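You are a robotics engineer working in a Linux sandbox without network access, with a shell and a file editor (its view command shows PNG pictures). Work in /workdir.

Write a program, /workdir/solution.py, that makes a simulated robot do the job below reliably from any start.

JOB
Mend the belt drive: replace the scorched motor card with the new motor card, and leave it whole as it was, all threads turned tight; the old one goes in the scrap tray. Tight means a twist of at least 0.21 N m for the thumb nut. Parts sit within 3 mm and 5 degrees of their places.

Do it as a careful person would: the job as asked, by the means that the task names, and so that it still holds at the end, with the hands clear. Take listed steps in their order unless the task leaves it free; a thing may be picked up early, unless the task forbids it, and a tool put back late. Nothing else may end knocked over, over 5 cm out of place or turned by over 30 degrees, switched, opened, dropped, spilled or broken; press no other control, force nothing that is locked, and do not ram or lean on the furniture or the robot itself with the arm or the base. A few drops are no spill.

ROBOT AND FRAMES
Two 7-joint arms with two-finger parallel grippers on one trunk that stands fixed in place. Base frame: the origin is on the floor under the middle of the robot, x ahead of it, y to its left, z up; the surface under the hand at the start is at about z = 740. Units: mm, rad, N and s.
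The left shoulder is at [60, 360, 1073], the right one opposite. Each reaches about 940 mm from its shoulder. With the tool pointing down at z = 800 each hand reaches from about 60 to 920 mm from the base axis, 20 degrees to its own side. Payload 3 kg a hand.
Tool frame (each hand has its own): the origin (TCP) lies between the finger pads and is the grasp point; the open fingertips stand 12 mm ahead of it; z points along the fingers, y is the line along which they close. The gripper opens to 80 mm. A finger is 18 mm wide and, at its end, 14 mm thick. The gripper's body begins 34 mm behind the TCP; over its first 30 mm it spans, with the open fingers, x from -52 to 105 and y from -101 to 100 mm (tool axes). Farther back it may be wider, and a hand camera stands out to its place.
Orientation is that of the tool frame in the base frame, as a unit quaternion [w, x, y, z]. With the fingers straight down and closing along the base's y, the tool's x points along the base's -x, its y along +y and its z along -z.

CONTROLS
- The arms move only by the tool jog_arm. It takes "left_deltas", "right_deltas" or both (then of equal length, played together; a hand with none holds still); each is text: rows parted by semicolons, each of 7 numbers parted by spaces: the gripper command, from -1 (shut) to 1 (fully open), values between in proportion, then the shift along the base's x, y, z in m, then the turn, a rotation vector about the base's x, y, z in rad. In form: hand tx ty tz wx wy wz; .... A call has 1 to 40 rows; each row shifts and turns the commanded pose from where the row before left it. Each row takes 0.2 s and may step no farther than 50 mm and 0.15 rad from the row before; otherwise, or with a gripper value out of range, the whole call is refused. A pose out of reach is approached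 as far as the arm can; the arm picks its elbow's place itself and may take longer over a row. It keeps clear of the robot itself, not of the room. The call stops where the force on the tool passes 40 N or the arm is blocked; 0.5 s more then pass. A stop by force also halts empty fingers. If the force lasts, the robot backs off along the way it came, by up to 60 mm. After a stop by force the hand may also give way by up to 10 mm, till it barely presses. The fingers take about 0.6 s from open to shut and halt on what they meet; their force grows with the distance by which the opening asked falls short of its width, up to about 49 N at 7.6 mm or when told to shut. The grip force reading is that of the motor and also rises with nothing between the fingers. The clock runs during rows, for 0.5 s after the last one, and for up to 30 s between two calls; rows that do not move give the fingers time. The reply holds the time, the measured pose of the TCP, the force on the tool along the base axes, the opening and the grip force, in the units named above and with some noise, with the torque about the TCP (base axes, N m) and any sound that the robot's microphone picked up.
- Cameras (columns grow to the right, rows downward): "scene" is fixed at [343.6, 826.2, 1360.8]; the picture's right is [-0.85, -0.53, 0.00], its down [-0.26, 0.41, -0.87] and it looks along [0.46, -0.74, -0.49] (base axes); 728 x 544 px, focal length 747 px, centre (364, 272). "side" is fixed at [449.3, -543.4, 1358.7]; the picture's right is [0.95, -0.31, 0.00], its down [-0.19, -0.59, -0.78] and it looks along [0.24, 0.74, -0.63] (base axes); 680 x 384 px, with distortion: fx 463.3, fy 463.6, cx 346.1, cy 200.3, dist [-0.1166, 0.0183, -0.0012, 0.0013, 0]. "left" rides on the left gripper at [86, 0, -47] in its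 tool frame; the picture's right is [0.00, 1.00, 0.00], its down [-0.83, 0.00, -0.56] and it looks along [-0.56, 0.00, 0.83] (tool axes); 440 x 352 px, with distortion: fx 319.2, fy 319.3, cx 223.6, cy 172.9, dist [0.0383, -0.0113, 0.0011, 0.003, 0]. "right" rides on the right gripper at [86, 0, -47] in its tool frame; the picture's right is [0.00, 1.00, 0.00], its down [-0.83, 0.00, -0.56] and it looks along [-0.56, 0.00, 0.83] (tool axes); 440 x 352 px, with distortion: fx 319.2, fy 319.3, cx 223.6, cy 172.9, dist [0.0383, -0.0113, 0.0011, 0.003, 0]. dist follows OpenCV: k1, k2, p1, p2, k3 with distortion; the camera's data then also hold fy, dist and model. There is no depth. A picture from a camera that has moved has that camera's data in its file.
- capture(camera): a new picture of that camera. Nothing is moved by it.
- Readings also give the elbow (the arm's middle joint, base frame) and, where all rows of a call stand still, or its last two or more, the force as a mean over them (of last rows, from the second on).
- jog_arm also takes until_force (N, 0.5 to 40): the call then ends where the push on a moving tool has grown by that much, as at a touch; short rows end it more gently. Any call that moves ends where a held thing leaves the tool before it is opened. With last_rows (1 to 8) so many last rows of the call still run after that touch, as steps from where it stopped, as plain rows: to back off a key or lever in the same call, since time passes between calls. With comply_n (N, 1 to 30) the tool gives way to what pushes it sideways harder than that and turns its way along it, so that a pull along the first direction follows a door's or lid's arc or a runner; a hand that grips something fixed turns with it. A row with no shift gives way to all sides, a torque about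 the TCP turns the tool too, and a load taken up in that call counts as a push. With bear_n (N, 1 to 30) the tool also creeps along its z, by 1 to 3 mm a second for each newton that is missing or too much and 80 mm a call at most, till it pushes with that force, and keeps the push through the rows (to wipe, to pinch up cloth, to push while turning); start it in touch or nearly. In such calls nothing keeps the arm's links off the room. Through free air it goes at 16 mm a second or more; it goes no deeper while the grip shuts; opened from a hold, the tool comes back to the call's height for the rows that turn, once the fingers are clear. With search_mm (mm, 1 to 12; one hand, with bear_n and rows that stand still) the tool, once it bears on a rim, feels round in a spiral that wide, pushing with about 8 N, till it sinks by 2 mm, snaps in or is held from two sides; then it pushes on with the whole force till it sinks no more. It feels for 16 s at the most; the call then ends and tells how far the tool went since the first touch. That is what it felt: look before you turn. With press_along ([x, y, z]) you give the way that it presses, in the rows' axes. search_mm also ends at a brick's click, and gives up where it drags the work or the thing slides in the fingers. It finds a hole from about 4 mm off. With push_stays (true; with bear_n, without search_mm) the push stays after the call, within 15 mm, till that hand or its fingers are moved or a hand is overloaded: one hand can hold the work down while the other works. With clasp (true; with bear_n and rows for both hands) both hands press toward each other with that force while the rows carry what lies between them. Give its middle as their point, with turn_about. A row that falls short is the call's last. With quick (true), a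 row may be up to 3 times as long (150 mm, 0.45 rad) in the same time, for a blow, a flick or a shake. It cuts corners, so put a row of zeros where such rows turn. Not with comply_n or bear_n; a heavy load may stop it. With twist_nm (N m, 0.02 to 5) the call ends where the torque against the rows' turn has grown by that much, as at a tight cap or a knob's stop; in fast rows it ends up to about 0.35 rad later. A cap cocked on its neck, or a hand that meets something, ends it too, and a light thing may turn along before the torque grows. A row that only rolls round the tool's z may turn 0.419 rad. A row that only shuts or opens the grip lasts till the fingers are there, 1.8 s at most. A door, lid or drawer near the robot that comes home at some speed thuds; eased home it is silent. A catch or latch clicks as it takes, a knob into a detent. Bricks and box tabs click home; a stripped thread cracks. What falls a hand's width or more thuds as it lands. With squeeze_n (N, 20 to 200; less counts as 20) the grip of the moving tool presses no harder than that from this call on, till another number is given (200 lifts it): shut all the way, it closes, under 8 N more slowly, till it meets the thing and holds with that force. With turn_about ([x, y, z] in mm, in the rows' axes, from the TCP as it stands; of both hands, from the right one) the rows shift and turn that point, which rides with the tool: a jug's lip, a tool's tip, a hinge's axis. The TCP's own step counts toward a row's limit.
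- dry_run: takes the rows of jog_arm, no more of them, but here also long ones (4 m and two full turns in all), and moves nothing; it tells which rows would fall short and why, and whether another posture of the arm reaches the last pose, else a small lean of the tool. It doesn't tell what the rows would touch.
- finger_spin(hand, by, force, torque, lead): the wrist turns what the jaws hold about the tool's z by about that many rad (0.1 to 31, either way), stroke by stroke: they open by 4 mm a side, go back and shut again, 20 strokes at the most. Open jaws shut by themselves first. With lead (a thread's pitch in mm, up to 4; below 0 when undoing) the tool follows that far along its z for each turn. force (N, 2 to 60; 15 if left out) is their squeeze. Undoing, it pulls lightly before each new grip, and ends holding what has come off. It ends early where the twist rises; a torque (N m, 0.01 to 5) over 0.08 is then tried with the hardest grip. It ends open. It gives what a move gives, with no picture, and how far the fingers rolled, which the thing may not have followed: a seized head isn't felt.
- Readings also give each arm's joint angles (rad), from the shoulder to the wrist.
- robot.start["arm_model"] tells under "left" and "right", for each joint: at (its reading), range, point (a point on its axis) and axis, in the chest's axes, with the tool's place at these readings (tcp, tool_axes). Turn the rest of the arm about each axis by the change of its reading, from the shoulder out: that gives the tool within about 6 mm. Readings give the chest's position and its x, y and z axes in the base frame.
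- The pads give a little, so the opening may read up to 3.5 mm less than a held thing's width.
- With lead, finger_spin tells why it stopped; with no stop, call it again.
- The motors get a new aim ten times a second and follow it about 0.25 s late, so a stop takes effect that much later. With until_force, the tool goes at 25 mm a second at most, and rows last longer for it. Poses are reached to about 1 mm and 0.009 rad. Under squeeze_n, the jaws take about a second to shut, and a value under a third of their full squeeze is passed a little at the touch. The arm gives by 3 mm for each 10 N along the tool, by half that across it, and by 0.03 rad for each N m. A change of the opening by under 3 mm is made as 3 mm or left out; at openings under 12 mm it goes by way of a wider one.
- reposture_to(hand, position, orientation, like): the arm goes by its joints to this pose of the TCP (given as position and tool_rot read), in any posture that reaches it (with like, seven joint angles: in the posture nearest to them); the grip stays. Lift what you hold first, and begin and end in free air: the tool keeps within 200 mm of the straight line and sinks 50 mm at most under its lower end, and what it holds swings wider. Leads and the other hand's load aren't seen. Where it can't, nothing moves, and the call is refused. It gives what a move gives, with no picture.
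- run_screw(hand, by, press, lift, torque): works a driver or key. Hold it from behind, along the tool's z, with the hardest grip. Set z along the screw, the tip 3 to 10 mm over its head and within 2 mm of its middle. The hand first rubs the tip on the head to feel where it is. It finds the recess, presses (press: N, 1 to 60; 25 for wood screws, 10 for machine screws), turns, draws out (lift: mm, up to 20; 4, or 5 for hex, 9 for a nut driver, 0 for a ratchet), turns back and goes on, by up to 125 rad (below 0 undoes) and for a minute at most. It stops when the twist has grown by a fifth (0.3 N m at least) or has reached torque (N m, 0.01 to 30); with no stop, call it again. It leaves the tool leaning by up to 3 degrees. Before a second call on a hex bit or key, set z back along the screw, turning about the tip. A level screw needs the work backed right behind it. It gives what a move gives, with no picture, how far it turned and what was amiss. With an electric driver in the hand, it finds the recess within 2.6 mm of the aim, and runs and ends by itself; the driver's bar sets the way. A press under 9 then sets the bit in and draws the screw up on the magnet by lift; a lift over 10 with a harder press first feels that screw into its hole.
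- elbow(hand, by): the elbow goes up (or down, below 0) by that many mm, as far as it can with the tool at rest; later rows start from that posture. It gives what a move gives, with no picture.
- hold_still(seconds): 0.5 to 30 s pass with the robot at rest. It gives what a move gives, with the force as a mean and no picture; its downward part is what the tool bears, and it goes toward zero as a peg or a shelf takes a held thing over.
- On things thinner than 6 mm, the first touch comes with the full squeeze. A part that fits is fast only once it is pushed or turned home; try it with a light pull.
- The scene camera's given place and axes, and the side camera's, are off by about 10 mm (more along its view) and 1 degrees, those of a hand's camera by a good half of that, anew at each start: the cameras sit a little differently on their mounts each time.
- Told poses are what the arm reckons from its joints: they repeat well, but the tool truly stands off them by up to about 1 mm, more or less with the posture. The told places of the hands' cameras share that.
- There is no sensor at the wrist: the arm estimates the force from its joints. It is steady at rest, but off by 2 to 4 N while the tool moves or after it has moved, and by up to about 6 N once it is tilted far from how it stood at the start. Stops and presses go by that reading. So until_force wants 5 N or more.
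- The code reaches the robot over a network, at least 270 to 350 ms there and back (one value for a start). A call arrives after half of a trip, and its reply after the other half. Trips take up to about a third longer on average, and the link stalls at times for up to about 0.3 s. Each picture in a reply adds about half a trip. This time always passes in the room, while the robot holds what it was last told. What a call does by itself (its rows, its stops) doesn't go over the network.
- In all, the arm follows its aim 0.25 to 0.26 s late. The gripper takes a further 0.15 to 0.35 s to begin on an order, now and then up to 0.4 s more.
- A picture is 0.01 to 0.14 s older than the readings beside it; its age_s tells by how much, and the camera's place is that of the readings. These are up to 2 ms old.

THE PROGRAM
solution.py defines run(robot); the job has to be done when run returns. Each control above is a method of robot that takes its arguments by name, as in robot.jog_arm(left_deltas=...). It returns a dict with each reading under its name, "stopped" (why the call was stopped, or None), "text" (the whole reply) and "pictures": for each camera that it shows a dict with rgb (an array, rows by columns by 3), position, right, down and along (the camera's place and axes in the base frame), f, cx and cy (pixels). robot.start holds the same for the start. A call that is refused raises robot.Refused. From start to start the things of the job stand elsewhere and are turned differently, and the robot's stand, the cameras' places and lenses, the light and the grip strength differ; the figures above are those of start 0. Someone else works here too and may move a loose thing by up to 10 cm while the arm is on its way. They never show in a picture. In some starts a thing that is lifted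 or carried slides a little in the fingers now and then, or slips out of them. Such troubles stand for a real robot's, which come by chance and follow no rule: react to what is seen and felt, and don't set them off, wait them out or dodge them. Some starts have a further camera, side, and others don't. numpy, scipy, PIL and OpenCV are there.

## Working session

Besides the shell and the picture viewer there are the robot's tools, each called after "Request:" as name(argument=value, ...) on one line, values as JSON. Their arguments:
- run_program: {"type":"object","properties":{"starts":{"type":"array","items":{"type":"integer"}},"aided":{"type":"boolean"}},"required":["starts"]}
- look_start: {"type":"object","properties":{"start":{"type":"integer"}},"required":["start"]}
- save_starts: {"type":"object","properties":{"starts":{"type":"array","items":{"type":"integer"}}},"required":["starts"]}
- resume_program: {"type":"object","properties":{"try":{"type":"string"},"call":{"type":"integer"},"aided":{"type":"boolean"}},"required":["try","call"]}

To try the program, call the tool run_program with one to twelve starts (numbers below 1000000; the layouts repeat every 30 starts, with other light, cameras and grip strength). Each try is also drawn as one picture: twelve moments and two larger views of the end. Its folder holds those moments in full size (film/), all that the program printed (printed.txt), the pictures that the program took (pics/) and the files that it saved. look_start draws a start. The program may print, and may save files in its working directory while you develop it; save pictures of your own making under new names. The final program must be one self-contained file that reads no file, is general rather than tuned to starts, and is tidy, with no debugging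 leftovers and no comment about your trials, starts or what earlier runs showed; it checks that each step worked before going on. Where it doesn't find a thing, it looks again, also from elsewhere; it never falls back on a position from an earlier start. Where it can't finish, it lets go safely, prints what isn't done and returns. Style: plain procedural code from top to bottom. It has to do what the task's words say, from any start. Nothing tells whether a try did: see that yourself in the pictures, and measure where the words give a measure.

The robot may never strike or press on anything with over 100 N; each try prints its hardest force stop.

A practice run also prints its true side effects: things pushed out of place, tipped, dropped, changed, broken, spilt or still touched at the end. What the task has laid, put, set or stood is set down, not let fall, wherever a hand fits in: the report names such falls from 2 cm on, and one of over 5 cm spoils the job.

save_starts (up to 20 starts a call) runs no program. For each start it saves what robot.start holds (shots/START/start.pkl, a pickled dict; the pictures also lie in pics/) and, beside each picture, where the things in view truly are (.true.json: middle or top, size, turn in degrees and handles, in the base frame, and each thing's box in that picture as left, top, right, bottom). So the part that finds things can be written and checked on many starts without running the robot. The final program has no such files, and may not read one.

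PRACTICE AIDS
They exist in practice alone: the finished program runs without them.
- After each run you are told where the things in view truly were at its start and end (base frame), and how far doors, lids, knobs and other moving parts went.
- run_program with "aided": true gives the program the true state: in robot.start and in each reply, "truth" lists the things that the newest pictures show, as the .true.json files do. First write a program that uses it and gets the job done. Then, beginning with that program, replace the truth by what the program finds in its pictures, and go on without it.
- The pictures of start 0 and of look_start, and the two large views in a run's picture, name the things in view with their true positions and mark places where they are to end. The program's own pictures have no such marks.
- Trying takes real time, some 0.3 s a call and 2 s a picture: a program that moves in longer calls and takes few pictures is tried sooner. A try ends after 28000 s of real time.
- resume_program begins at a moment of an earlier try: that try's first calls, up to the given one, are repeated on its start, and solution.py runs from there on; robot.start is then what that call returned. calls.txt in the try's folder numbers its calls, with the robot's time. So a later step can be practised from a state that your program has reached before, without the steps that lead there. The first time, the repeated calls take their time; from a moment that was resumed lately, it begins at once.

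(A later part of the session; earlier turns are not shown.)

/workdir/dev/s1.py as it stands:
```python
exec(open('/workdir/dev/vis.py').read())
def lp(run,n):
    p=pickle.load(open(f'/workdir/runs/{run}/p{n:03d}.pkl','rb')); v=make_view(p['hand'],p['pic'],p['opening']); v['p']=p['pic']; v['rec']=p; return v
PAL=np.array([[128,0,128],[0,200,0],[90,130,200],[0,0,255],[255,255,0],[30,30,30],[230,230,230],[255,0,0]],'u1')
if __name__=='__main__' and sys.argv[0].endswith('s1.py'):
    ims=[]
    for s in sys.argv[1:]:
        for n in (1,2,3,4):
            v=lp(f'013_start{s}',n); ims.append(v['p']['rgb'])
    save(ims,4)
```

```bash
cd /workdir && sed -n 1,45p dev/e2.py | cut -c1-200; sed -n 1,40p dev/e3.py | cut -c1-200; grep -l "comb down" runs/*/printed.txt runs/*/log.txt 2>/dev/null; grep -h -E "comb down|comb2 down|comb in|refit " runs/00*/printed.txt | cut -c1-250 | head -20
```

```text
def run(robot):
    init(robot,grip=(gv(22),1))
    h='left'; yaw=-71.3; D=frame([739.4,177.9],yaw)
    # camera clearance against the stud
    move(h,D(0,0,950),down(yaw),grip=gv(16))
    for x0 in (4,9):
        move(h,D(x0,0,870),step=20)
        move(h,D(x0,0,819),until_force=5,tag='cam probe %g'%x0)
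        move(h,D(x0,0,870),step=20)
    move(h,D(0,0,950))
    R=down(yaw-90,20)
    def combpose(cx,z,dx=0,dy=0): return D(cx+dx,-15+dy,z)
    move(h,combpose(42,930),R,grip=gv(22))
    move(h,combpose(42,880),step=20); snap(h,'c_above')
    move(h,combpose(42,819),until_force=6,tag='comb down'); snap(h,'c_at'); snap('scene','c_sc'); snap('side','c_sd')
    grip(h,0,squeeze_n=40); snap(h,'c_grip')
    for k in range(5): shift(h,[0,0,2],wait=2,tag='pull')
    shift(h,[0,0,20],step=10,wait=2); showtruth(snap(h,'c_up'),'comb','chassis')
    for dx,dy in((0,0),(1,0),(0,1),(-2,0),(0,-2),(0,3)):
        move(h,combpose(42,835,dx,dy))
        move(h,combpose(42,815,dx,dy),until_force=8,tag='refit %g %g'%(dx,dy))
        showtruth(snap(h,'c_refit%d_%d'%(dx,dy)),'comb')
        shift(h,[0,0,20],step=5)
    move(h,combpose(42,930),step=20); snap(h,'c_high')
    move(h,[700,430,930],down(-180,20))
    move(h,[680,430,790])
    move(h,[680,430,740],until_force=8,tag='park')
    grip(h,22); showtruth(snap(h,'c_down'),'comb')
    move(h,[680,430,930])
    move(h,combpose(-42,930),R,grip=gv(22))
    move(h,combpose(-42,880),step=20)
    move(h,combpose(-42,819),until_force=6,tag='comb2 down'); snap(h,'c2_at')
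    grip(h,0,squeeze_n=40)
    shift(h,[0,0,30],step=5,wait=2); snap(h,'c2_up')
    move(h,combpose(-42,930),step=20)
    move(h,[680,360,930],down(-180,20))
    move(h,[660,290,930],down(-180,20))
    move(h,[630,280,790])
    move(h,[630,280,740],until_force=8,tag='park')
    grip(h,22); showtruth(snap(h,'c2_down'),'comb')
    move(h,[630,280,930])
    move(h,D(0,0,930),down(yaw,10),grip=gv(16)); snap(h,'k_above')
    move(h,D(0,0,870),step=20)
    move(h,D(0,0,822),until_force=6,tag='card down'); snap(h,'k_at')
    grip(h,0,squeeze_n=200); snap(h,'k_grip')
def run(robot):
    init(robot,grip=(-1,1))
    h='left'; yaw=-71.3; D=frame([739.4,177.9],yaw)
    for dx,dy,da in((2,0,0),(-4,0,0),(0,2,0),(0,-3.5,0),(0,0,2.5)):
        move(h,D(dx,dy,890),down(yaw+da,10),step=10)
        move(h,D(dx,dy,850),until_force=8,wait=2,tag='card %g %g %g'%(dx,dy,da))
        showtruth(snap(h,'k%d_%d_%d'%(dx,dy,da)),'scorched','chassis')
        p=pose(h)[0]; move(h,[p[0],p[1],890],step=10)
    move(h,D(0,0,890),down(yaw,10))
    move(h,D(0,0,815),until_force=6,tag='card touch')
    for k in range(9): shift(h,[0,0,-1.5],wait=2,tag='push')
    showtruth(snap(h,'k_home'),'scorched','chassis')
    shift(h,[0,0,5],wait=2); grip(h,16); showtruth(snap(h,'k_rel'),'scorched','chassis')
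    move(h,D(0,0,930),step=20)
    R=down(yaw-90,20)
    for (c,cy,cx) in(([695,427],-97,42),([646,281],-90,-42)):
        C=frame(c,cy)
        move(h,C(0,-15,930),down(cy-90,20) ,grip=gv(22))
        if cx>0: move(h,C(0,15,930),down(cy+90,20)); R=down(yaw+90,20); s=1
        else: R=down(yaw-90,20); s=-1
        if cx>0: continue
        move(h,C(0,15*s,800))
        move(h,C(0,15*s,759),until_force=6); grip(h,0,squeeze_n=40)
        move(h,C(0,15*s,930)); snap(h,'comb_hand')
        move(h,D(cx,15*s,930),R); move(h,D(cx,15*s,850),step=20)
        move(h,D(cx,15*s,815),until_force=8,tag='comb in'); grip(h,19); showtruth(snap(h,'comb_in'),'comb')
        move(h,D(cx,15*s,812),until_force=6,tag='deeper')
        move(h,D(cx,15*s,930),step=20)
    P=frame([610,-0.6],-90)
    move(h,P(0,0,930),down(-90),grip=gv(70)); move(h,P(0,0,790)); move(h,P(0,0,757),until_force=8); grip(h,0,squeeze_n=200)
    move(h,P(0,0,930)); move(h,D(0,0,930),down(yaw)); showtruth(snap(h,'p_hand'),'fan')
    for dx,dy in((1,0),(-2,0),(0,2),(0,-3),(0,0)):
        move(h,D(dx,dy,905),step=10)
        move(h,D(dx,dy,880),until_force=8,wait=2,tag='plate %g %g'%(dx,dy))
        showtruth(snap(h,'p%d_%d'%(dx,dy)),'fan','chassis')
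        if dx or dy: p=pose(h)[0]; move(h,[p[0],p[1],905],step=10)
    move(h,D(0,0,842),until_force=8,tag='plate down'); grip(h,70); showtruth(snap(h,'p_rel'),'fan','chassis')
    move(h,D(0,0,930))
    P=frame([740,329.3],-90)
    move(h,P(0,0,930),down(-90),grip=gv(76)); move(h,P(0,0,790)); move(h,P(0,0,753),until_force=8); grip(h,0,squeeze_n=25)
runs/008_start0/printed.txt
comb down t=337.7/97 [738.6, 133.8, 826.2] e [0. 0. 0.] [0. 0. 0.] F [-2.0, 0.7, -2.2] T [-0.15, -0.34, -0.08] w 21.6 ff 0.0 j7 -1.91 ["stopped in row 2 (left hand): the force on the tool changed by as much as was asked; the commanded pose now lies o
refit 0 0 t=354.6/118 [739.3, 132.7, 826.2] e [0. 0. 0.] [0. 0. 0.] F [-0.4, 0.7, -2.1] T [-0.07, -0.04, 0.23] w 13.2 ff 31.6 j7 -1.91 ["stopped in row 1 (left hand): the force on the tool changed by as much as was asked; the commanded pose now lies 
refit 1 0 t=359.6/125 [738.8, 132.6, 826.1] e [0. 0. 0.] [0. 0. 0.] F [-0.2, 1.6, -2.5] T [-0.33, -0.08, -0.04] w 13.2 ff 31.1 j7 -1.91 ["stopped in row 1 (left hand): the force on the tool changed by as much as was asked; the commanded pose now lies
refit 0 1 t=364.6/132 [739.9, 133.4, 826.4] e [0. 0. 0.] [0. 0. 0.] F [-0.8, 0.1, -1.9] T [-0.22, -0.02, 0.08] w 13.2 ff 31.8 j7 -1.91 ["stopped in row 1 (left hand): the force on the tool changed by as much as was asked; the commanded pose now lies 
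refit -2 0 t=369.3/138 [737.6, 135.4, 831.3] e [0. 0. 0.] [0. 0. 0.] F [-0.2, -0.6, -1.2] T [-0.03, -0.1, 0.16] w 13.2 ff 31.7 j7 -1.92 ["stopped in row 1 (left hand): the force on the tool changed by as much as was asked; the commanded pose now lies
refit 0 -2 t=374.2/144 [736.8, 132.7, 830.3] e [0. 0. 0.] [0. 0. 0.] F [1.1, 1.0, -1.1] T [-0.29, 0.11, 0.12] w 13.2 ff 31.1 j7 -1.91 ["stopped in row 1 (left hand): the force on the tool changed by as much as was asked; the commanded pose now lies o
refit 0 3 t=379.1/151 [741.8, 134.4, 831.3] e [0. 0. 0.] [0. 0. 0.] F [-0.7, 0.8, -1.7] T [-0.23, -0.03, -0.02] w 13.2 ff 31.3 j7 -1.92 ["stopped in row 1 (left hand): the force on the tool changed by as much as was asked; the commanded pose now lies
comb2 down t=401.0/176 [711.4, 212.1, 827.1] e [0. 0. 0.] [0. 0. 0.] F [-0.5, -1.7, -0.9] T [0.04, -0.1, 0.12] w 21.9 ff 0.0 j7 -1.90 ['stops so far: 1, the hardest at 40 N', "stopped in row 2 (left hand): the force on the tool changed by as much as 
comb in t=530.6/262 [711.6, 211.1, 832.7] e [0. 0. 0.] [0. 0. 0.] F [-1.6, -0.3, -0.5] T [-0.02, -0.33, 0.03] w 13.2 ff 40.4 j7 -1.91 ["stopped in row 1 (left hand): the force on the tool changed by as much as was asked; the commanded pose now lies o
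```

```bash
cd /workdir && sed -n '/STEP 11 /,$p' runs/016_start0/log.txt | cut -c1-215 | sed 's/stopped in row//; s/, as far along as.*//' | head -120
```

```text
==== STEP 11 scrap_old_card  t=477 call=196
#197 479/1158 l go<travel<inspect [738.7, 598.8, 930.0] y-136 l24 e -0.6 -0.4 0.4|-0.1 -0.0 -0.0 F -1 0 -3 Tz -0.02 w 22.1 0.1 j-131 
#198 484/1164 l go<travel<inspect [622.9, 98.7, 929.4] y-89 l10 e 0.2 -0.2 -0.2|0.4 0.4 0.1 F -0 1 -3 Tz 0.14 w 79.4 0.1 j-50 
#199 PIC 30 left inspect<reach_for<pick
   recognise drive True (622.9 99.0 740.0|-89.3 0.0 0.0) edge 0.69 like 0.57 share 0.98
     TRUE drive chassis [623.0, 99.0, 810.0] -90.0 0 [740.0, 881.0]
#200 487/1169 l go<reach_for<pick [623.2, 100.3, 882.1] y-89 l10 e 0.4 -0.2 0.1|0.1 0.1 0.1 F -1 -0 -2 Tz 0.22 w 20.2 0.1 j-48 
#201 488/1171 l go<settle<reach_for [623.3, 101.0, 844.2] y-89 l10 e 0.5 0.5 0.2|-0.1 0.1 0.0 F -1 -0 -2 Tz 0.1 w 20.2 0.0 j-47 
#202 490/1175 l feel<reach_for<pick [623.5, 100.8, 823.3] y-89 l10 e 0.2 -0.2 1.3|0.1 -0.1 -0.0 F -2 0 -1 Tz 0.11 w 20.2 0.1 j-46 
#203 492/1178 l set_jaws<grasp<pick [623.3, 100.6, 822.8] y-89 l10 e -0.2 -0.2 -0.5|-0.2 -0.1 -0.2 F -2 0 -0 Tz -0.02 w 9.2 48.6 j-46 
   took scorched card (622.8 100.5 755.0|-89.5 0.0 0.0) [-0.01  0.    0.81  0.    0.    0.  ]
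#204 496/1189 l feel<pick<scrap_old_card [622.7, 100.8, 904.1] y-89 l10 e -0.6 0.2 -0.7|-0.0 -0.0 0.2 F -1 -1 -4 Tz -0.13 w 9.2 49.1 j-49 ['heard: pop']
#205 500/1198 l go<travel<inspect [685.6, -47.6, 969.6] y-33 l0 e 1.1 -0.5 -0.3|0.0 0.0 -0.1 F -0 0 -3 Tz 0.14 w 9.2 48.7 j4 
#206 PIC 31 left inspect<look_over<scrap_old_card
   recognise scrap tray True (756.5 -98.9 740.0|-88.7 0.0 0.0) edge 0.80 like 0.93 share 0.85
     TRUE scrap [757.0, -99.0, 744.0] -90.0 None None
     TRUE scrap tray [757.0, -99.0, 752.0] -90.0 0 [740.0, 765.0]
#207 PIC 32 left measure_grasp<scrap_old_card
   grasp scorched card [-1.62  0.11  0.87 -0.16  0.19 -0.76] ['0.70', '0.74'] (696.7 -54.4 902.7|-32.5 -9.8 0.2)
     TRUE scorched motor card [691.0, -51.0, 939.0] -34.0 10 [892.0, 986.0]
#208 505/1213 l go<travel<scrap_old_card [759.1, -81.9, 836.1] y-87 l27 e -1.2 0.4 0.4|0.1 -0.2 0.0 F -1 1 -1 Tz 0.11 w 9.2 49.3 j-32 
#209 508/1219 l feel<scrap_old_card [760.0, -82.9, 805.5] y-87 l27 e 0.9 -1.0 1.8|-0.3 -0.2 -0.1 F 1 0 2 Tz 0.05 w 9.2 49.2 j-31 
#210 511/1224 l scrap_old_card [759.7, -81.9, 803.5] y-87 l27 e -0.3 1.0 -2.0|0.3 0.3 -0.1 F -2 2 -1 Tz -0.15 w 79.9 0.1 j-31 
#211 513/1227 l go<scrap_old_card [747.4, -88.1, 832.4] y-87 l27 e -0.1 0.1 0.1|-0.2 -0.2 -0.0 F -1 0 -2 Tz -0.15 w 79.9 0.1 j-29 
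#212 517/1232 l go<travel<inspect [701.5, -62.0, 928.3] y-33 l0 e 0.2 0.5 -0.3|-0.2 0.3 0.4 F -0 0 -3 Tz 0.12 w 79.9 0.1 j4 
#213 PIC 33 left inspect<look_over<scrap_old_card
   recognise scrap tray True (756.6 -99.2 740.0|-88.7 0.0 0.0) edge 0.78 like 0.48 share 1.00
     TRUE scrap [757.0, -100.0, 744.0] -90.0 None None
     TRUE scrap tray [757.0, -100.0, 752.0] -90.0 0 [740.0, 765.0]
==== STEP 12 fit_new_card  t=517 call=213
#214 520/1237 l go<travel<inspect [621.8, 98.0, 929.4] y-90 l10 e -1.1 -1.0 -0.2|0.2 -0.0 -0.4 F -2 -0 -4 Tz 0.08 w 79.9 0.1 j-50 
#215 PIC 34 left inspect<bring_in<fit_new_card
   recognise drive True (623.1 99.0 740.0|-89.2 0.0 0.0) edge 0.66 like 0.61 share 0.98
     TRUE drive chassis [623.0, 99.0, 810.0] -90.0 0 [740.0, 881.0]
#216 524/1242 l go<travel<inspect [812.4, 450.2, 929.9] y-101 l10 e 0.6 0.8 0.3|-0.4 0.3 0.0 F -1 -0 -4 Tz 0.02 w 79.9 0.1 j-97 
#217 PIC 35 left inspect<reach_for<pick
   recognise card holder True (810.0 449.9 740.0|-102.0 0.0 0.0) edge 0.53 like 0.81 share 1.00
     TRUE card holder [812.0, 449.0, 752.0] -102.0 0 [740.0, 764.0]
#218 527/1247 l go<reach_for<pick [809.7, 448.5, 871.9] y-102 l10 e 0.3 -0.2 -0.1|0.2 -0.4 -0.0 F -3 0 -2 Tz 0.03 w 19.7 0.1 j-96 
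#219 528/1249 l go<settle<reach_for [808.8, 448.1, 834.4] y-102 l10 e -0.6 -0.6 0.4|-0.2 0.1 0.1 F -1 1 -2 Tz 0.08 w 19.7 0.1 j-95 
#220 530/1251 l go<settle<reach_for [809.8, 449.2, 834.3] y-102 l10 e 0.4 0.5 0.3|-0.2 0.1 0.1 F -0 0 -1 Tz 0.14 w 19.7 0.0 j-95 
#221 532/1254 l feel<reach_for<pick [809.5, 449.3, 811.0] y-102 l10 e -0.3 0.1 -1.0|0.0 -0.0 0.0 F -1 0 -3 Tz 0.23 w 19.7 0.0 j-95 
#222 533/1256 l set_jaws<grasp<pick [810.0, 449.2, 811.0] y-102 l10 e 0.5 -0.1 0.0|0.4 0.2 -0.1 F 0 2 -3 Tz 0.17 w 9.5 49.3 j-95 
   took new card (809.4 448.7 745.0|-102.1 0.0 0.0) [-0.61  0.   -1.12  0.    0.    0.  ]
#223 538/1266 l feel<pick<bring_in [810.0, 449.6, 892.9] y-102 l10 e 0.0 0.4 -0.1|0.1 0.1 0.0 F -2 -0 -5 Tz -0.2 w 9.5 49.3 j-96 
#224 542/1278 l go<travel<lower [623.1, 99.1, 971.7] y-89 l10 e -0.0 -0.7 0.7|-0.0 -0.1 -0.2 F -1 1 -2 Tz 0.08 w 9.5 49.0 j-52 
#225 PIC 36 left measure_grasp<lower<bring_in
   grasp new card [ 3.95  0.62 -7.76  0.11 -0.37 -1.13] ['0.63', '0.68'] (623.9 101.2 913.0|-88.3 -0.4 0.2)
     TRUE motor card [623.0, 99.0, 941.0] -89.0 1 [905.0, 978.0]
     TRUE scorched motor card [776.0, -83.0, 747.0] -91.0 86 [740.0, 755.0]
#226 544/1284 l go<settle<lower [622.3, 96.8, 895.6] y-90 l10 e -0.2 0.3 -0.1|-0.2 -0.1 -0.1 F -2 0 -3 Tz 0.16 w 9.5 49.3 j-49 
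#227 546/1287 l feel<lower<bring_in [622.4, 96.7, 890.8] y-90 l10 e 0.1 -0.1 75.8|-0.0 -0.0 0.1 F -2 1 -2 Tz 0.2 w 9.5 48.8 j-48 [' 3 (left hand): FORCE
#228 547/1290 l go<lower<bring_in [622.6, 96.9, 895.6] y-90 l10 e 0.1 0.4 -0.1|0.1 0.2 -0.1 F -2 1 -3 Tz -0.11 w 9.5 48.4 j-48 
#229 PIC 37 left measure_grasp<lower<bring_in
   grasp new card [ 3.71  0.13 -3.52  0.02  0.34 -0.88] ['0.69', '0.60'] (622.6 100.9 832.7|-89.6 0.8 -0.1)
     TRUE motor card [622.0, 97.0, 866.0] -90.0 0 [829.0, 902.0]
     TRUE scorched motor card [776.0, -83.0, 747.0] -91.0 86 [740.0, 755.0]
#230 549/1294 l go<settle<lower [623.2, 95.4, 899.8] y-90 l10 e 0.2 -0.6 -0.1|0.2 -0.2 0.2 F -2 1 -3 Tz -0.1 w 9.5 48.3 j-48 
#231 550/1297 l go<settle<lower [622.9, 95.9, 900.4] y-90 l10 e -0.1 -0.1 0.5|-0.0 0.1 0.1 F -1 0 -3 Tz -0.03 w 9.5 48.5 j-49 
#232 552/1301 l feel<lower<bring_in [623.2, 95.9, 890.0] y-90 l9 e 0.3 0.0 70.8|-0.2 0.1 0.0 F -0 2 -3 Tz 0.15 w 9.5 49.6 j-49 [' 5 (left hand): FORCE
#233 553/1303 l go<lower<bring_in [622.6, 96.2, 899.4] y-90 l10 e -0.4 0.2 -0.5|0.2 -0.2 0.0 F -1 1 -4 Tz -0.02 w 9.5 48.9 j-48 
#234 PIC 38 left measure_grasp<lower<bring_in
   grasp new card [ 4.49  0.38 -3.93  0.37  0.99 -1.03] ['0.67', '0.68'] (622.8 100.9 837.0|-89.0 0.8 -0.1)
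     TRUE motor card [623.0, 96.0, 870.0] -90.0 1 [833.0, 907.0]
     TRUE scorched motor card [776.0, -83.0, 747.0] -91.0 86 [740.0, 755.0]
#235 554/1308 l go<settle<lower [622.9, 94.8, 899.9] y-90 l9 e 0.2 0.8 0.5|0.2 0.2 0.2 F -2 4 -3 Tz -0.03 w 9.5 49.0 j-49 
#236 556/1311 l go<settle<lower [622.6, 95.0, 900.0] y-90 l9 e -0.1 1.0 0.6|0.1 -0.3 -0.2 F -1 5 -1 Tz 0.03 w 9.5 49.0 j-49 
#237 557/1315 l go<settle<lower [623.0, 94.8, 899.6] y-90 l9 e 0.3 0.8 0.2|-0.1 -0.1 -0.0 F -2 7 -2 Tz -0.07 w 9.5 48.7 j-49 
#238 558/1318 l go<settle<lower [622.3, 94.1, 899.2] y-90 l9 e -0.4 0.1 -0.2|0.2 0.3 0.2 F -1 8 -2 Tz 0.02 w 9.5 49.2 j-49 
#239 560/1322 l feel<lower<bring_in [621.9, 93.6, 897.7] y-90 l9 e -0.4 -0.5 79.0|0.2 0.3 -0.2 F -3 4 -4 Tz -0.04 w 9.5 49.1 j-49 [' 2 (left hand): FORCE
#240 561/1325 l go<lower<bring_in [622.4, 93.8, 898.7] y-90 l9 e -0.3 -0.2 -0.7|-0.0 -0.0 -0.2 F -5 8 -4 Tz -0.32 w 9.5 49.1 j-49 
#241 PIC 39 left measure_grasp<lower<bring_in
   grasp new card [ 3.34 -0.02 -2.63  1.47  0.2  -0.18] ['0.60', '0.68'] (621.0 95.8 834.8|-90.1 -0.8 -1.2)
     TRUE motor card [622.0, 94.0, 869.0] -91.0 0 [832.0, 905.0]
     TRUE scorched motor card [776.0, -83.0, 747.0] -91.0 86 [740.0, 755.0]
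#242 562/1331 l go<settle<lower [623.3, 95.6, 901.8] y-89 l9 e 0.1 -1.8 1.0|-0.7 -0.2 0.1 F -2 0 -2 Tz 0.06 w 9.5 49.1 j-47 
#243 564/1335 l go<settle<lower [623.6, 97.5, 901.2] y-89 l10 e 0.4 0.1 0.4|-0.2 -0.1 0.1 F -2 0 -1 Tz -0.04 w 9.5 48.8 j-48 
#244 566/1342 l feel<lower<bring_in [622.6, 97.5, 869.2] y-89 l10 e -1.0 0.0 49.1|-0.0 0.3 0.0 F -2 2 -5 Tz -0.05 w 9.5 49.2 j-46 [' 9 (left hand): FORCE
#245 568/1347 l go<lower<bring_in [624.1, 97.6, 900.5] y-90 l10 e 0.9 0.2 -0.3|0.1 -0.2 -0.1 F -2 -0 -5 Tz -0.16 w 9.5 49.0 j-47 
#246 PIC 40 left measure_grasp<lower<bring_in
   grasp new card [ 3.61 -0.21 -2.73  1.31  0.22 -0.29] ['0.74', '0.67'] (624.3 100.8 836.8|-89.2 0.1 0.4)
     TRUE motor card [624.0, 98.0, 870.0] -90.0 1 [833.0, 907.0]
     TRUE scorched motor card [776.0, -83.0, 747.0] -91.0 86 [740.0, 755.0]
#247 570/1351 l go<settle<lower [625.2, 95.9, 900.2] y-90 l10 e 0.6 -0.1 -0.5|0.1 -0.4 0.0 F -2 -0 -4 Tz -0.11 w 9.5 48.4 j-47 
#248 572/1355 l go<settle<lower [624.5, 95.7, 901.4] y-90 l10 e -0.1 -0.3 0.7|0.3 0.2 -0.0 F -0 -0 -2 Tz 0.14 w 9.5 49.0 j-48 
#249 573/1359 l feel<lower<bring_in [625.3, 95.4, 891.0] y-90 l10 e 0.8 -0.3 71.0|-0.1 0.1 0.0 F -1 -1 -5 Tz 0.04 w 9.5 49.0 j-47 [' 5 (left hand): FORCE
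#250 574/1362 l go<lower<bring_in [623.1, 96.3, 900.1] y-90 l10 e -1.5 0.3 -0.6|-0.2 0.1 0.1 F 1 0 -4 Tz -0.04 w 9.5 48.8 j-48 
#251 PIC 41 left measure_grasp<lower<bring_in
   grasp new card [ 4.43 -0.22 -2.9   1.19  0.93 -0.27] ['0.68', '0.53'] (622.8 100.8 836.7|-89.2 0.5 0.0)
     TRUE motor card [623.0, 96.0, 871.0] -90.0 1 [834.0, 907.0]
     TRUE scorched motor card [776.0, -83.0, 747.0] -91.0 86 [740.0, 755.0]
#252 576/1366 l go<settle<lower [622.7, 95.1, 901.6] y-90 l9 e 0.5 -0.0 1.2|0.0 -0.2 0.0 F -0 -0 -5 Tz -0.06 w 9.5 48.9 j-48 
#253 577/1368 l go<settle<lower [621.9, 95.7, 899.9] y-90 l9 e -0.3 0.6 -0.5|-0.2 0.1 -0.0 F 0 0 -5 Tz 0.14 w 9.5 49.2 j-48 
#254 579/1371 l go<settle<lower [622.8, 95.0, 900.5] y-90 l10 e 0.6 -0.1 0.1|0.5 -0.0 -0.1 F -2 -1 -4 Tz 0.05 w 9.5 48.7 j-48 
#255 580/1374 l go<settle<lower [621.5, 94.9, 900.8] y-90 l9 e -0.7 -0.2 0.4|-0.2 0.1 -0.0 F -2 0 -4 Tz 0.19 w 9.5 48.9 j-48 
#256 582/1379 l feel<lower<bring_in [622.0, 95.0, 889.8] y-90 l9 e 0.5 0.1 70.1|-0.2 -0.0 -0.0 F -2 -0 -2 Tz 0.16 w 9.5 49.1 j-48 [' 5 (left hand): FORCE
#257 584/1382 l go<lower<bring_in [621.6, 95.0, 900.2] y-89 l9 e -0.6 -0.1 -0.2|0.0 -0.2 0.4 F -1 -0 -5 Tz -0.08 w 9.5 48.9 j-47 
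#258 PIC 42 left measure_grasp<lower<bring_in
   grasp new card [ 5.11 -0.28 -2.68  1.01  1.8  -0.21] ['0.65', '0.47'] (621.6 100.6 836.7|-88.9 0.9 0.4)
     TRUE motor card [622.0, 94.0, 870.0] -89.0 2 [833.0, 908.0]
     TRUE scorched motor card [776.0, -83.0, 747.0] -91.0 86 [740.0, 755.0]
#259 585/1387 l go<settle<lower [625.3, 94.0, 900.5] y-90 l8 e 1.0 0.5 -0.1|0.1 0.1 -0.1 F -1 4 -4 Tz 0.01 w 9.5 48.8 j-49 
#260 586/1391 l go<settle<lower [624.8, 93.9, 901.2] y-90 l8 e 0.5 0.4 0.6|0.2 -0.0 0.0 F 1 5 -3 Tz 0.13 w 9.5 48.9 j-48 
#261 588/1395 l go<settle<lower [624.4, 94.0, 901.0] y-89 l8 e 0.1 0.5 0.4|-0.1 -0.2 0.1 F 2 4 -3 Tz 0.28 w 9.5 48.9 j-48 
#262 589/1399 l go<settle<lower [623.8, 93.7, 900.0] y-90 l8 e -0.5 0.2 -0.6|-0.0 -0.1 0.0 F 0 7 -3 Tz 0.4 w 9.5 49.3 j-48 
#263 591/1403 l feel<lower<bring_in [623.8, 93.7, 892.8] y-89 l8 e 0.0 0.0 72.9|-0.1 -0.1 0.2 F -1 6 -4 Tz 0.14 w 9.5 49.8 j-48 [' 4 (left hand): FORCE
#264 592/1406 l go<lower<bring_in [624.5, 93.8, 900.2] y-90 l9 e 0.2 0.3 -0.4|0.4 0.5 -0.4 F -0 6 -6 Tz 0.14 w 9.5 49.0 j-49 
#265 PIC 43 left measure_grasp<lower<bring_in
   grasp new card [ 4.   -0.02 -2.63  1.06  1.05 -0.69] ['0.55', '0.38'] (623.9 96.9 836.4|-89.2 -0.4 -0.5)
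     TRUE motor card [625.0, 93.0, 871.0] -90.0 1 [833.0, 908.0]
     TRUE scorched motor card [776.0, -83.0, 747.0] -91.0 86 [740.0, 755.0]
#266 593/1412 l go<settle<lower [621.2, 94.2, 901.7] y-90 l8 e -1.1 -2.1 0.9|-0.5 0.1 -0.2 F -1 3 -3 Tz 0.11 w 9.5 48.6 j-49 
#267 595/1415 l go<settle<lower [622.2, 95.7, 900.5] y-90 l9 e -0.1 -0.6 -0.3|-0.1 -0.3 0.2 F 0 1 -4 Tz 0.2 w 9.5 48.8 j-48 
#268 596/1418 l go<settle<lower [622.7, 96.6, 900.8] y-90 l9 e 0.4 0.3 0.0|0.2 0.1 -0.2 F -1 0 -2 Tz 0.05 w 9.5 48.9 j-49 
#269 597/1420 l go<settle<lower [622.2, 96.5, 901.3] y-90 l9 e -0.1 0.2 0.5|-0.2 0.1 0.0 F -0 1 -2 Tz 0.0 w 9.5 48.9 j-49 
#270 599/1424 l feel<lower<bring_in [623.0, 96.3, 890.1] y-90 l9 e 0.8 -0.2 70.0|-0.2 0.0 -0.0 F -1 0 -2 Tz 0.03 w 9.5 48.9 j-48 [' 5 (left hand): FORCE
#271 600/1427 l go<lower<bring_in [621.4, 96.6, 901.0] y-90 l9 e -0.9 0.3 0.2|-0.2 0.1 0.0 F 1 0 -3 Tz -0.11 w 9.5 49.1 j-49 
#272 PIC 44 left measure_grasp<lower<bring_in
   grasp new card [ 4.58 -0.08 -2.75  0.51  1.31 -0.67] ['0.68', '0.50'] (621.8 100.8 837.4|-89.3 0.1 0.4)
     TRUE motor card [622.0, 96.0, 871.0] -90.0 1 [834.0, 908.0]
```

```bash
cd /workdir && sed -n '/STEP 11 /,$p' runs/016_start41/log.txt | cut -c1-235 | sed 's/stopped in row//; s/, as far along as.*//' | head -42; echo; echo ======59;  grep -n -E "STEP|!!!!" runs/016_start59/log.txt
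```

```text
==== STEP 11 scrap_old_card  t=504 call=206
#207 506/1213 r go<travel<inspect [644.3, -271.8, 929.2] y-90 l24 e 0.0 0.4 -0.4|0.1 0.1 0.0 F 0 -2 -3 Tz 0.07 w 22.0 0.1 j71 
#208 513/1222 r go<travel<inspect [680.1, 42.3, 929.9] y90 l10 e -0.1 0.1 0.3|-0.1 0.1 0.2 F 0 -0 0 Tz 0.24 w 79.5 0.1 j-45 
#209 PIC 31 right inspect<reach_for<pick
   recognise drive True (680.0 42.4 740.0|-90.6 0.0 0.0) edge 0.71 like 0.56 share 1.00
     TRUE drive chassis [680.0, 42.0, 810.0] -91.0 0 [740.0, 881.0]
#210 516/1226 r go<reach_for<pick [680.4, 41.8, 882.5] y89 l10 e 0.4 -0.1 0.5|0.0 -0.1 -0.1 F 1 -0 -0 Tz 0.13 w 20.0 0.1 j-44 
#211 517/1228 r go<settle<reach_for [679.3, 42.3, 843.4] y89 l10 e -0.7 0.4 -0.6|0.0 -0.1 -0.1 F -2 -1 0 Tz 0.19 w 20.0 0.1 j-43 
#212 519/1232 r feel<reach_for<pick [680.2, 41.6, 823.4] y89 l10 e 0.9 -0.7 1.4|0.1 0.1 -0.0 F -0 -1 1 Tz 0.16 w 20.0 0.0 j-43 
#213 521/1235 r set_jaws<grasp<pick [679.7, 41.8, 823.2] y89 l10 e -0.5 0.2 -0.2|0.0 0.0 0.0 F -0 -1 2 Tz 0.15 w 9.2 45.6 j-43 
   took scorched card (680.0 41.9 755.0|-90.4 0.0 0.0) [-0.23  0.    1.18  0.    0.    0.  ]
#214 525/1246 r feel<pick<scrap_old_card [679.2, 41.5, 904.0] y89 l10 e -0.5 -0.3 -1.2|0.0 0.0 0.0 F 0 -0 -1 Tz 0.0 w 8.5 45.0 j-44 ['heard: pop']
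#215 530/1256 r go<travel<inspect [752.8, -279.3, 983.1] y7 l10 e 0.1 0.3 0.2|0.0 -0.1 0.2 F -2 -0 -1 Tz 0.08 w 8.5 45.2 j1 
#216 PIC 32 right inspect<look_over<scrap_old_card
   recognise scrap tray True (805.1 -273.0 740.0|-90.6 0.0 0.0) edge 0.80 like 0.94 share 0.88
     TRUE scrap [805.0, -273.0, 744.0] -91.0 None None
     TRUE scrap tray [805.0, -273.0, 752.0] -91.0 0 [740.0, 765.0]
#217 PIC 33 right measure_grasp<scrap_old_card
   grasp scorched card [-2.    0.32  1.96  0.67 -0.35  0.11] ['0.70', '0.70'] (755.0 -279.5 913.8|-173.2 0.5 0.7)
     TRUE scorched motor card [753.0, -280.0, 935.0] -173.0 1 [899.0, 972.0]
#218 533/1264 r go<travel<scrap_old_card [784.4, -277.1, 978.8] y52 l11 e -24.7 -2.4 141.9|13.9 9.1 -34.2 F -0 -2 -0 Tz 0.11 w 0.0 34.4 j-35 [' 8 (right hand): the held thing left the tool; the commanded pose is now the m
!!!! Trying again: the scorched card slipped out of the fingers.
#219 536/1268 r go<travel<inspect [803.4, -274.6, 929.4] y54 l10 e -0.5 -0.1 -0.2|0.1 0.2 0.1 F -2 -1 -2 Tz 0.3 w 80.0 0.0 j-41 
#220 PIC 34 right inspect<reach_for<pick
   recognise scorched card False (803.9 -274.5 740.0|-126.3 0.0 0.0) edge 0.39 like 0.43 share 1.00
     TRUE scorched motor card [804.0, -254.0, 747.0] -117.0 86 [740.0, 755.0]
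#221 538/1272 r go<travel<find [740.9, -281.7, 1025.0] y6 l10 e -0.1 0.1 0.1|-0.0 -0.1 -0.1 F 0 0 -1 Tz -0.07 w 80.0 0.1 j1 
#222 PIC 35 right find<inspect<reach_for
   seek scorched card True (797.1 -252.6 740.0|-126.8 0.0 0.0)
#223 542/1277 r go<travel<inspect [797.6, -253.2, 929.8] y53 l10 e 0.5 -0.6 0.2|-0.2 0.1 -0.1 F -2 1 -0 Tz 0.11 w 80.0 0.2 j-38 
#224 PIC 36 right inspect<reach_for<pick
   recognise scorched card False (797.1 -252.6 740.0|-126.8 0.0 0.0) edge 0.33 like 0.37 share 1.00
     TRUE scorched motor card [804.0, -254.0, 747.0] -117.0 86 [740.0, 755.0]
#225 545/1283 r go<travel<find [734.7, -261.5, 1023.8] y8 l10 e 0.2 0.2 -1.1|0.1 -0.2 0.1 F -0 -0 -2 Tz 0.29 w 80.0 0.2 j1 
#226 PIC 37 right find<inspect<reach_for
   seek scorched card True (796.3 -252.3 740.0|-127.2 0.0 0.0)
#227 548/1288 r go<travel<inspect [796.3, -252.3, 930.5] y53 l10 e 0.0 0.0 0.9|0.0 0.2 0.1 F -0 -0 -2 Tz 0.28 w 80.0 0.2 j-38 
#228 PIC 38 right inspect<reach_for<pick
   recognise scorched card False (796.3 -252.3 740.0|-127.2 0.0 0.0) edge 0.27 like 0.40 share 1.00
     TRUE scorched motor card [804.0, -254.0, 747.0] -117.0 86 [740.0, 755.0]
#229 551/1293 r go<travel<find [733.7, -260.7, 1024.9] y8 l10 e 0.0 0.8 0.0|-0.5 -0.0 0.0 F -1 -0 -1 Tz 0.22 w 80.0 0.0 j1 
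#230 PIC 39 right find<inspect<reach_for

======59
1:==== STEP 0 survey  t=0 call=0
24:==== STEP 1 set_up  t=30 call=16
54:==== STEP 2 fetch_holder  t=83 call=38
90:==== STEP 3 allot_parking  t=139 call=65
91:==== STEP 4 park thumb nut t=139 call=65
125:==== STEP 5 park thumb nut t=233 call=93
163:==== STEP 6 park cover t=330 call=125
187:==== STEP 7 park air filter t=364 call=143
207:==== STEP 8 park fan plate t=396 call=157
230:==== STEP 9 park card comb t=434 call=174
263:==== STEP 10 park card comb t=485 call=199
286:==== STEP 11 scrap_old_card  t=527 call=216
315:==== STEP 12 fit_new_card  t=570 call=233
377:==== STEP 13 refit card comb t=654 call=272
419:!!!! Trying again: the drive is not to be seen.
461:!!!! Trying again: the drive is not to be seen.
472:!!!! Trying again: the right arm fell short.
485:!!!! Trying again: the right arm fell short.
495:!!!! Giving up: the right arm fell short. Not done: refit the card comb; refit the card comb; refit the fan plate; refit the air filter; refit the cover; refit the thumb nut; refit the thumb nut; put the card holder back; put the drive back.
```

```bash
cd /workdir && sed -n '/STEP 11 /,/STEP 13 /p' runs/016_start59/log.txt | cut -c1-215 | sed 's/stopped in row//; s/, as far along as.*//' | head -100; cat dev/s3.py | head -40; grep -n "def overlay" -A14 dev/s*.py | head -30
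```

```text
==== STEP 11 scrap_old_card  t=527 call=216
#217 529/1258 r go<travel<inspect [643.8, -356.2, 930.1] y-90 l23 e 0.2 -0.5 0.5|0.1 0.1 0.0 F -0 2 -2 Tz 0.01 w 22.2 0.2 j68 
#218 536/1266 r go<travel<inspect [671.2, 19.8, 928.6] y89 l10 e 0.3 0.4 -1.0|0.0 0.2 -0.0 F 1 -1 -1 Tz 0.23 w 79.6 0.0 j-41 
#219 PIC 32 right inspect<reach_for<pick
   recognise drive True (670.9 19.6 740.0|-90.8 0.0 0.0) edge 0.67 like 0.57 share 1.00
     TRUE drive chassis [672.0, 20.0, 810.0] -91.0 0 [740.0, 881.0]
#220 539/1270 r go<reach_for<pick [670.3, 19.8, 882.7] y89 l10 e -0.4 0.6 0.7|0.0 0.2 0.2 F 0 -0 1 Tz 0.26 w 20.3 0.1 j-40 
#221 540/1272 r go<settle<reach_for [671.0, 19.0, 843.7] y89 l10 e 0.3 -0.2 -0.3|0.0 -0.1 0.1 F 0 -0 -0 Tz 0.17 w 20.3 0.0 j-38 
#222 542/1276 r feel<reach_for<pick [671.1, 19.0, 823.0] y89 l10 e 0.1 0.0 1.0|0.0 0.0 0.0 F 0 -0 4 Tz 0.15 w 20.3 0.0 j-38 
#223 544/1279 r set_jaws<grasp<pick [671.3, 19.1, 822.6] y89 l10 e 0.2 0.1 -0.4|0.1 0.1 -0.0 F 1 -0 4 Tz 0.19 w 9.4 36.0 j-38 
   took scorched card (670.7 19.2 755.0|-90.8 0.0 0.0) [-0.07  0.    0.6   0.    0.    0.  ]
#224 548/1290 r feel<pick<scrap_old_card [671.0, 18.0, 903.6] y89 l10 e -0.3 -1.1 -1.0|-0.1 -0.1 0.0 F -1 -0 -4 Tz 0.05 w 9.4 35.8 j-40 ['heard: pop']
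#225 552/1299 r go<travel<inspect [743.1, -239.4, 982.7] y10 l10 e -0.3 0.3 -0.2|-0.3 -0.0 -0.2 F -0 1 -2 Tz 0.07 w 9.4 36.3 j7 
#226 PIC 33 right inspect<look_over<scrap_old_card
   recognise scrap tray True (801.4 -217.5 740.0|-128.4 0.0 0.0) edge 0.76 like 0.95 share 0.77
     TRUE scrap [803.0, -217.0, 744.0] -129.0 None None
     TRUE scrap tray [803.0, -217.0, 752.0] -129.0 0 [740.0, 765.0]
#227 PIC 34 right measure_grasp<scrap_old_card
   grasp scorched card [-0.4   0.2   0.96  0.57 -0.56 -0.18] ['0.82', '0.74'] (744.1 -240.0 914.7|-169.9 0.5 0.8)
     TRUE scorched motor card [744.0, -239.0, 952.0] -170.0 1 [915.0, 988.0]
#228 557/1310 r go<travel<scrap_old_card [804.9, -219.8, 835.7] y49 l26 e 0.2 0.7 -0.0|0.5 -0.0 -0.1 F -0 0 0 Tz 0.27 w 9.4 36.1 j-8 
#229 559/1316 r feel<scrap_old_card [805.3, -220.2, 805.3] y49 l26 e 0.4 -0.4 1.6|-0.2 -0.1 -0.1 F 0 0 2 Tz 0.12 w 9.4 35.9 j-7 
#230 564/1324 r scrap_old_card [804.7, -219.8, 804.0] y49 l26 e -0.6 0.4 -1.3|-0.1 0.1 -0.0 F 0 -0 -0 Tz 0.15 w 80.0 0.0 j-6 
#231 566/1327 r go<scrap_old_card [799.4, -208.4, 832.0] y49 l26 e 0.3 0.0 -0.2|-0.1 0.1 -0.0 F -0 -2 -2 Tz 0.13 w 80.0 0.0 j-6 
#232 570/1331 r go<travel<inspect [767.2, -224.5, 937.6] y11 l10 e -0.3 -0.5 0.2|0.3 -0.1 -0.1 F 0 -0 -2 Tz 0.12 w 80.0 0.1 j7 
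#233 PIC 35 right inspect<look_over<scrap_old_card
   recognise scrap tray True (801.7 -217.6 740.0|-128.5 0.0 0.0) edge 0.80 like 0.50 share 1.00
     TRUE scrap [803.0, -217.0, 744.0] -129.0 None None
     TRUE scrap tray [803.0, -217.0, 752.0] -129.0 0 [740.0, 765.0]
==== STEP 12 fit_new_card  t=570 call=233
#234 574/1337 r go<travel<travel [399.9, -519.7, 1100.3] y0 l1 e -0.1 0.3 0.3|0.2 -0.5 0.3 F -0 -0 -2 Tz 0.06 w 80.0 0.0 j-28 
#235 578/1343 l go<travel<inspect [670.8, 20.1, 929.6] y-91 l10 e -0.1 0.5 -0.0|0.2 -0.1 -0.1 F -1 0 0 Tz 0.09 w 80.0 0.1 j-45 
#236 PIC 36 left inspect<bring_in<fit_new_card
   recognise drive True (671.2 20.3 740.0|-90.3 0.0 0.0) edge 0.65 like 0.61 share 0.99
     TRUE drive chassis [672.0, 20.0, 810.0] -91.0 0 [740.0, 881.0]
#237 581/1348 l go<travel<inspect [833.9, 249.1, 930.6] y-111 l10 e -0.6 -0.3 1.0|-0.2 0.4 0.1 F -1 1 -0 Tz 0.04 w 80.0 0.1 j-89 
#238 PIC 37 left inspect<reach_for<pick
   recognise card holder False (834.5 249.4 740.0|-111.2 0.0 0.0) edge 0.43 like 0.77 share 1.00
     TRUE card holder [834.0, 250.0, 752.0] -110.0 0 [740.0, 764.0]
#239 586/1355 l go<travel<find [772.2, 258.9, 1026.4] y-8 l10 e 0.4 0.5 -1.0|0.4 -0.3 -0.2 F 0 -0 0 Tz 0.14 w 80.0 0.0 j5 
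#240 PIC 38 left find<inspect<reach_for
   seek card holder True (835.4 248.9 740.0|-109.6 0.0 0.0)
#241 590/1362 l go<travel<inspect [835.0, 247.8, 929.7] y-109 l10 e -0.4 -1.1 0.1|0.5 0.2 0.4 F -2 1 0 Tz 0.07 w 80.0 0.0 j-87 
#242 PIC 39 left inspect<reach_for<pick
   recognise card holder False (835.4 248.9 740.0|-109.6 0.0 0.0) edge 0.44 like 0.81 share 1.00
     TRUE card holder [834.0, 250.0, 752.0] -110.0 0 [740.0, 764.0]
#243 594/1370 l go<travel<find [772.9, 258.1, 1027.1] y-8 l10 e 0.1 0.3 -0.3|0.3 -0.1 -0.0 F -1 -2 1 Tz 0.12 w 80.0 0.1 j4 
#244 PIC 40 left find<inspect<reach_for
   seek card holder True (834.5 248.9 740.0|-108.6 0.0 0.0)
#245 599/1376 l go<travel<inspect [834.9, 249.4, 930.1] y-109 l10 e 0.4 0.5 0.5|-0.1 0.3 -0.2 F -3 -0 1 Tz 0.22 w 80.0 0.0 j-87 
#246 PIC 41 left inspect<reach_for<pick
   recognise card holder False (834.5 248.9 740.0|-108.6 0.0 0.0) edge 0.45 like 0.77 share 1.00
     TRUE card holder [834.0, 250.0, 752.0] -110.0 0 [740.0, 764.0]
#247 604/1382 l go<travel<find [771.6, 257.7, 1027.1] y-8 l10 e -0.2 -0.2 -0.3|0.3 -0.1 0.1 F -2 2 1 Tz 0.23 w 80.0 0.0 j4 
#248 PIC 42 left find<inspect<reach_for
   seek card holder True (834.4 248.8 740.0|-108.6 0.0 0.0)
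#249 608/1390 l go<travel<inspect [834.4, 248.7, 930.0] y-109 l10 e 0.0 -0.1 0.4|0.5 0.2 -0.2 F -2 0 -3 Tz 0.06 w 80.0 0.1 j-87 
#250 PIC 43 left inspect<reach_for<pick
   recognise card holder True (834.7 249.7 740.0|-109.0 0.0 0.0) edge 0.50 like 0.81 share 1.00
     TRUE card holder [834.0, 250.0, 752.0] -110.0 0 [740.0, 764.0]
#251 611/1394 l go<reach_for<pick [834.8, 250.1, 870.7] y-109 l10 e 0.2 0.9 -1.3|-0.1 0.0 0.3 F -1 -0 0 Tz 0.11 w 19.9 0.1 j-86 
#252 613/1396 l go<settle<reach_for [833.8, 248.5, 835.6] y-109 l10 e -0.8 -0.7 1.6|-0.4 0.0 -0.2 F -2 1 -0 Tz 0.01 w 19.9 0.1 j-85 
#253 614/1398 l go<settle<reach_for [835.3, 248.7, 833.5] y-109 l10 e 0.7 -0.5 -0.5|0.2 -0.1 -0.2 F -0 -0 -0 Tz -0.01 w 19.9 0.1 j-85 
#254 616/1400 l go<settle<reach_for [834.1, 249.1, 833.9] y-109 l10 e -0.5 -0.1 -0.1|0.2 -0.1 -0.2 F -0 0 -0 Tz 0.03 w 19.9 0.1 j-85 
#255 618/1403 l feel<reach_for<pick [834.3, 249.4, 811.8] y-109 l10 e 0.2 0.3 -0.2|0.0 -0.0 -0.0 F -0 -0 -1 Tz 0.11 w 19.9 0.1 j-85 
#256 619/1407 l set_jaws<grasp<pick [834.3, 249.5, 812.0] y-109 l10 e 0.0 0.1 0.2|-0.2 0.3 0.3 F -2 -0 -1 Tz -0.02 w 9.4 36.3 j-85 
   took new card (834.6 249.2 745.0|-109.0 0.0 0.0) [-0.15  0.   -0.03  0.    0.    0.  ]
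#257 624/1417 l feel<pick<bring_in [834.1, 249.9, 893.5] y-109 l10 e -0.2 0.4 -0.5|-0.1 -0.1 -0.0 F -1 0 -1 Tz 0.1 w 9.4 36.2 j-87 
#258 628/1425 l go<travel<lower [671.9, 19.8, 972.6] y-90 l10 e 0.7 -0.6 0.6|0.4 0.2 -0.2 F -1 -0 0 Tz 0.06 w 9.4 36.3 j-47 
#259 PIC 44 left measure_grasp<lower<bring_in
   grasp new card [-0.55  0.19  0.2   0.59 -0.02 -0.47] ['0.73', '0.57'] (671.3 19.7 905.3|-89.9 0.4 -0.7)
     TRUE motor card [672.0, 20.0, 942.0] -91.0 1 [905.0, 979.0]
     TRUE scorched motor card [817.0, -230.0, 747.0] -126.0 86 [740.0, 755.0]
#260 630/1431 l go<settle<lower [671.5, 21.5, 904.4] y-90 l10 e 0.4 0.7 0.1|-0.4 0.0 0.5 F -3 0 -1 Tz 0.01 w 9.4 36.3 j-44 
#261 631/1433 l go<settle<lower [670.5, 20.4, 904.7] y-91 l10 e -0.6 -0.4 0.4|0.0 -0.4 -0.1 F -2 1 -2 Tz 0.11 w 9.4 36.1 j-44 
#262 632/1436 l go<settle<lower [671.3, 20.6, 903.7] y-91 l10 e 0.2 -0.2 -0.6|-0.0 0.3 -0.1 F -1 -0 -0 Tz 0.0 w 9.4 36.1 j-44 
#263 637/1447 l feel<lower<bring_in [671.6, 20.6, 827.1] y-91 l10 e 0.3 0.0 3.5|-0.0 0.0 -0.0 F -0 -1 0 Tz 0.07 w 9.4 36.2 j-42 [' 18 (left hand): FORCE
#264 638/1450 l set_jaws<let_go<fit_new_card [671.1, 21.3, 827.3] y-91 l10 e -0.5 0.7 0.2|0.0 0.0 0.0 F -1 -1 1 Tz 0.02 w 19.5 0.1 j-42 
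#265 640/1453 l go<let_go<fit_new_card [671.0, 20.9, 867.5] y-91 l10 e -0.1 -0.4 0.2|-0.0 0.0 -0.0 F -1 0 -1 Tz 0.08 w 19.5 0.1 j-43 
#266 641/1454 l go<travel<fit_new_card [671.0, 21.5, 930.0] y-91 l10 e 0.0 0.6 -0.0|-0.1 0.1 0.0 F 0 2 -2 Tz 0.09 w 19.5 0.0 j-45 
#267 644/1457 l go<travel<fit_new_card [671.1, 19.4, 859.1] y-90 l0 e -0.1 -0.9 -0.3|0.3 -0.0 0.3 F -2 2 -1 Tz 0.02 w 0.0 28.2 j-47 
#268 648/1465 l feel<fit_new_card [671.8, 19.3, 839.3] y-90 l0 e 0.7 -0.1 15.9|-0.2 -0.3 -0.0 F -1 2 0 Tz 0.16 w 0.0 28.6 j-46 ['heard: snap', ' 18 (left hand): FORCE
#269 650/1468 l go<fit_new_card [670.6, 20.6, 878.5] y-90 l0 e -0.6 0.3 -0.9|-0.2 0.0 -0.2 F -1 0 2 Tz 0.11 w 0.0 28.3 j-48 
#270 652/1470 l go<travel<inspect [670.4, 20.6, 930.4] y-91 l0 e -0.2 0.0 0.4|0.2 0.2 -0.2 F -3 0 -2 Tz 0.03 w 0.0 27.9 j-49 
#271 654/1473 l go<travel<inspect [671.4, 20.3, 929.4] y-90 l10 e 0.2 0.0 -0.2|-0.2 -0.2 0.2 F -1 0 0 Tz 0.0 w 79.6 0.1 j-45 
#272 PIC 45 left inspect<check_seated<fit_new_card
   recognise drive True (671.1 20.4 740.0|-90.3 0.0 0.0) edge 0.67 like 0.57 share 0.99
     TRUE drive chassis [672.0, 20.0, 810.0] -91.0 0 [740.0, 881.0]
   seated new card True [-0.03 -0.75  0.07 -0.85 -0.1  -0.07] 0.70
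     TRUE motor card [672.0, 20.0, 791.0] -91.0 0 [755.0, 827.0]
     TRUE scorched motor card [817.0, -230.0, 747.0] -126.0 86 [740.0, 755.0]
==== STEP 13 refit card comb t=654 call=272
exec(open('/workdir/dev/s1.py').read())
Mc=model(CLOSED); Mh=model(HOLDER+shifted(CARD,z=5)); Mt=model(TRAY)
def tr(s):
    T={}
    for f in glob.glob(f'/workdir/shots/{s%30}/pics/*.true.json'):
        for t in json.load(open(f))['things']: T[t['name']]=t
    return T
def err(T,t,per=180):
    c=t.get('centre',t.get('top')); return '%5.1f %5.1f %5.1f'%(T[0,3]-c[0],T[1,3]-c[1],wrap(yaw_of(T)-t['yaw'],per)) if T is not None else 'None'
def seek(views,M,cols,z,area,per=180):
    best=None,-1
    for v in views:
        for p in blobs(v,cols,z,area)[:2]:
            T,q=search(v,M,[frame(p[0],p[1],TABLE,a) for a in range(-180,-180+per,15)],40)
            if q>best[1]: best=T,q
    return best
if sys.argv[0].endswith('s3.py'):
  for s in (31,32,33,34,35,37,38,41,42,51,52,59):
    run=f'013_start{s}'; t=tr(s)
    for h in SIDE: mount_error[h]=np.eye(4); calibrated[h]=False
    V=[lp(run,n) for n in (1,2,3,4)]
    t0=time.time()
    D,q=seek(V,Mc,[STEEL],840,9000); t1=time.time()
    H,qh=seek(V,Mh,[BLUE],780,1500)
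    Y,qt=seek(V,Mt,[RED],752,6000)
    print(s,'drive',err(D,t['drive chassis']),'%.2f'%q,'| holder',err(H,t['motor card']),'%.2f'%qh,'| tray',err(Y,t['scrap']),'%.2f'%qt,'%.1fs'%(t1-t0))
    C=[lp(run,n) for n in (5,6,7)]
    Ps=[]
    for v in C:
        P,q=search(v,Mc,[D],30); P,q2=fit_free([v],Mc,P); Ps.append(P); print('   %.2f %.2f'%(q,q2),end='')
    D2,q=calibrate(C,Mc,Ps); h=C[0]['hand']; calibrated[h]=True
    print('  cal',h,show(mount_error[h]),'%.2f'%q,err(D2,t['drive chassis']),'z%.2f'%D2[2,3])
    if h=='left':
        for n in (8,9):
            try: v=lp(run,n)
            except: continue
            if v['hand']=='left':
                H2,q=search(v,Mh,[H],30); print('      holder',err(H2,t['motor card']),'%.2f'%q,end='')
        print()
```

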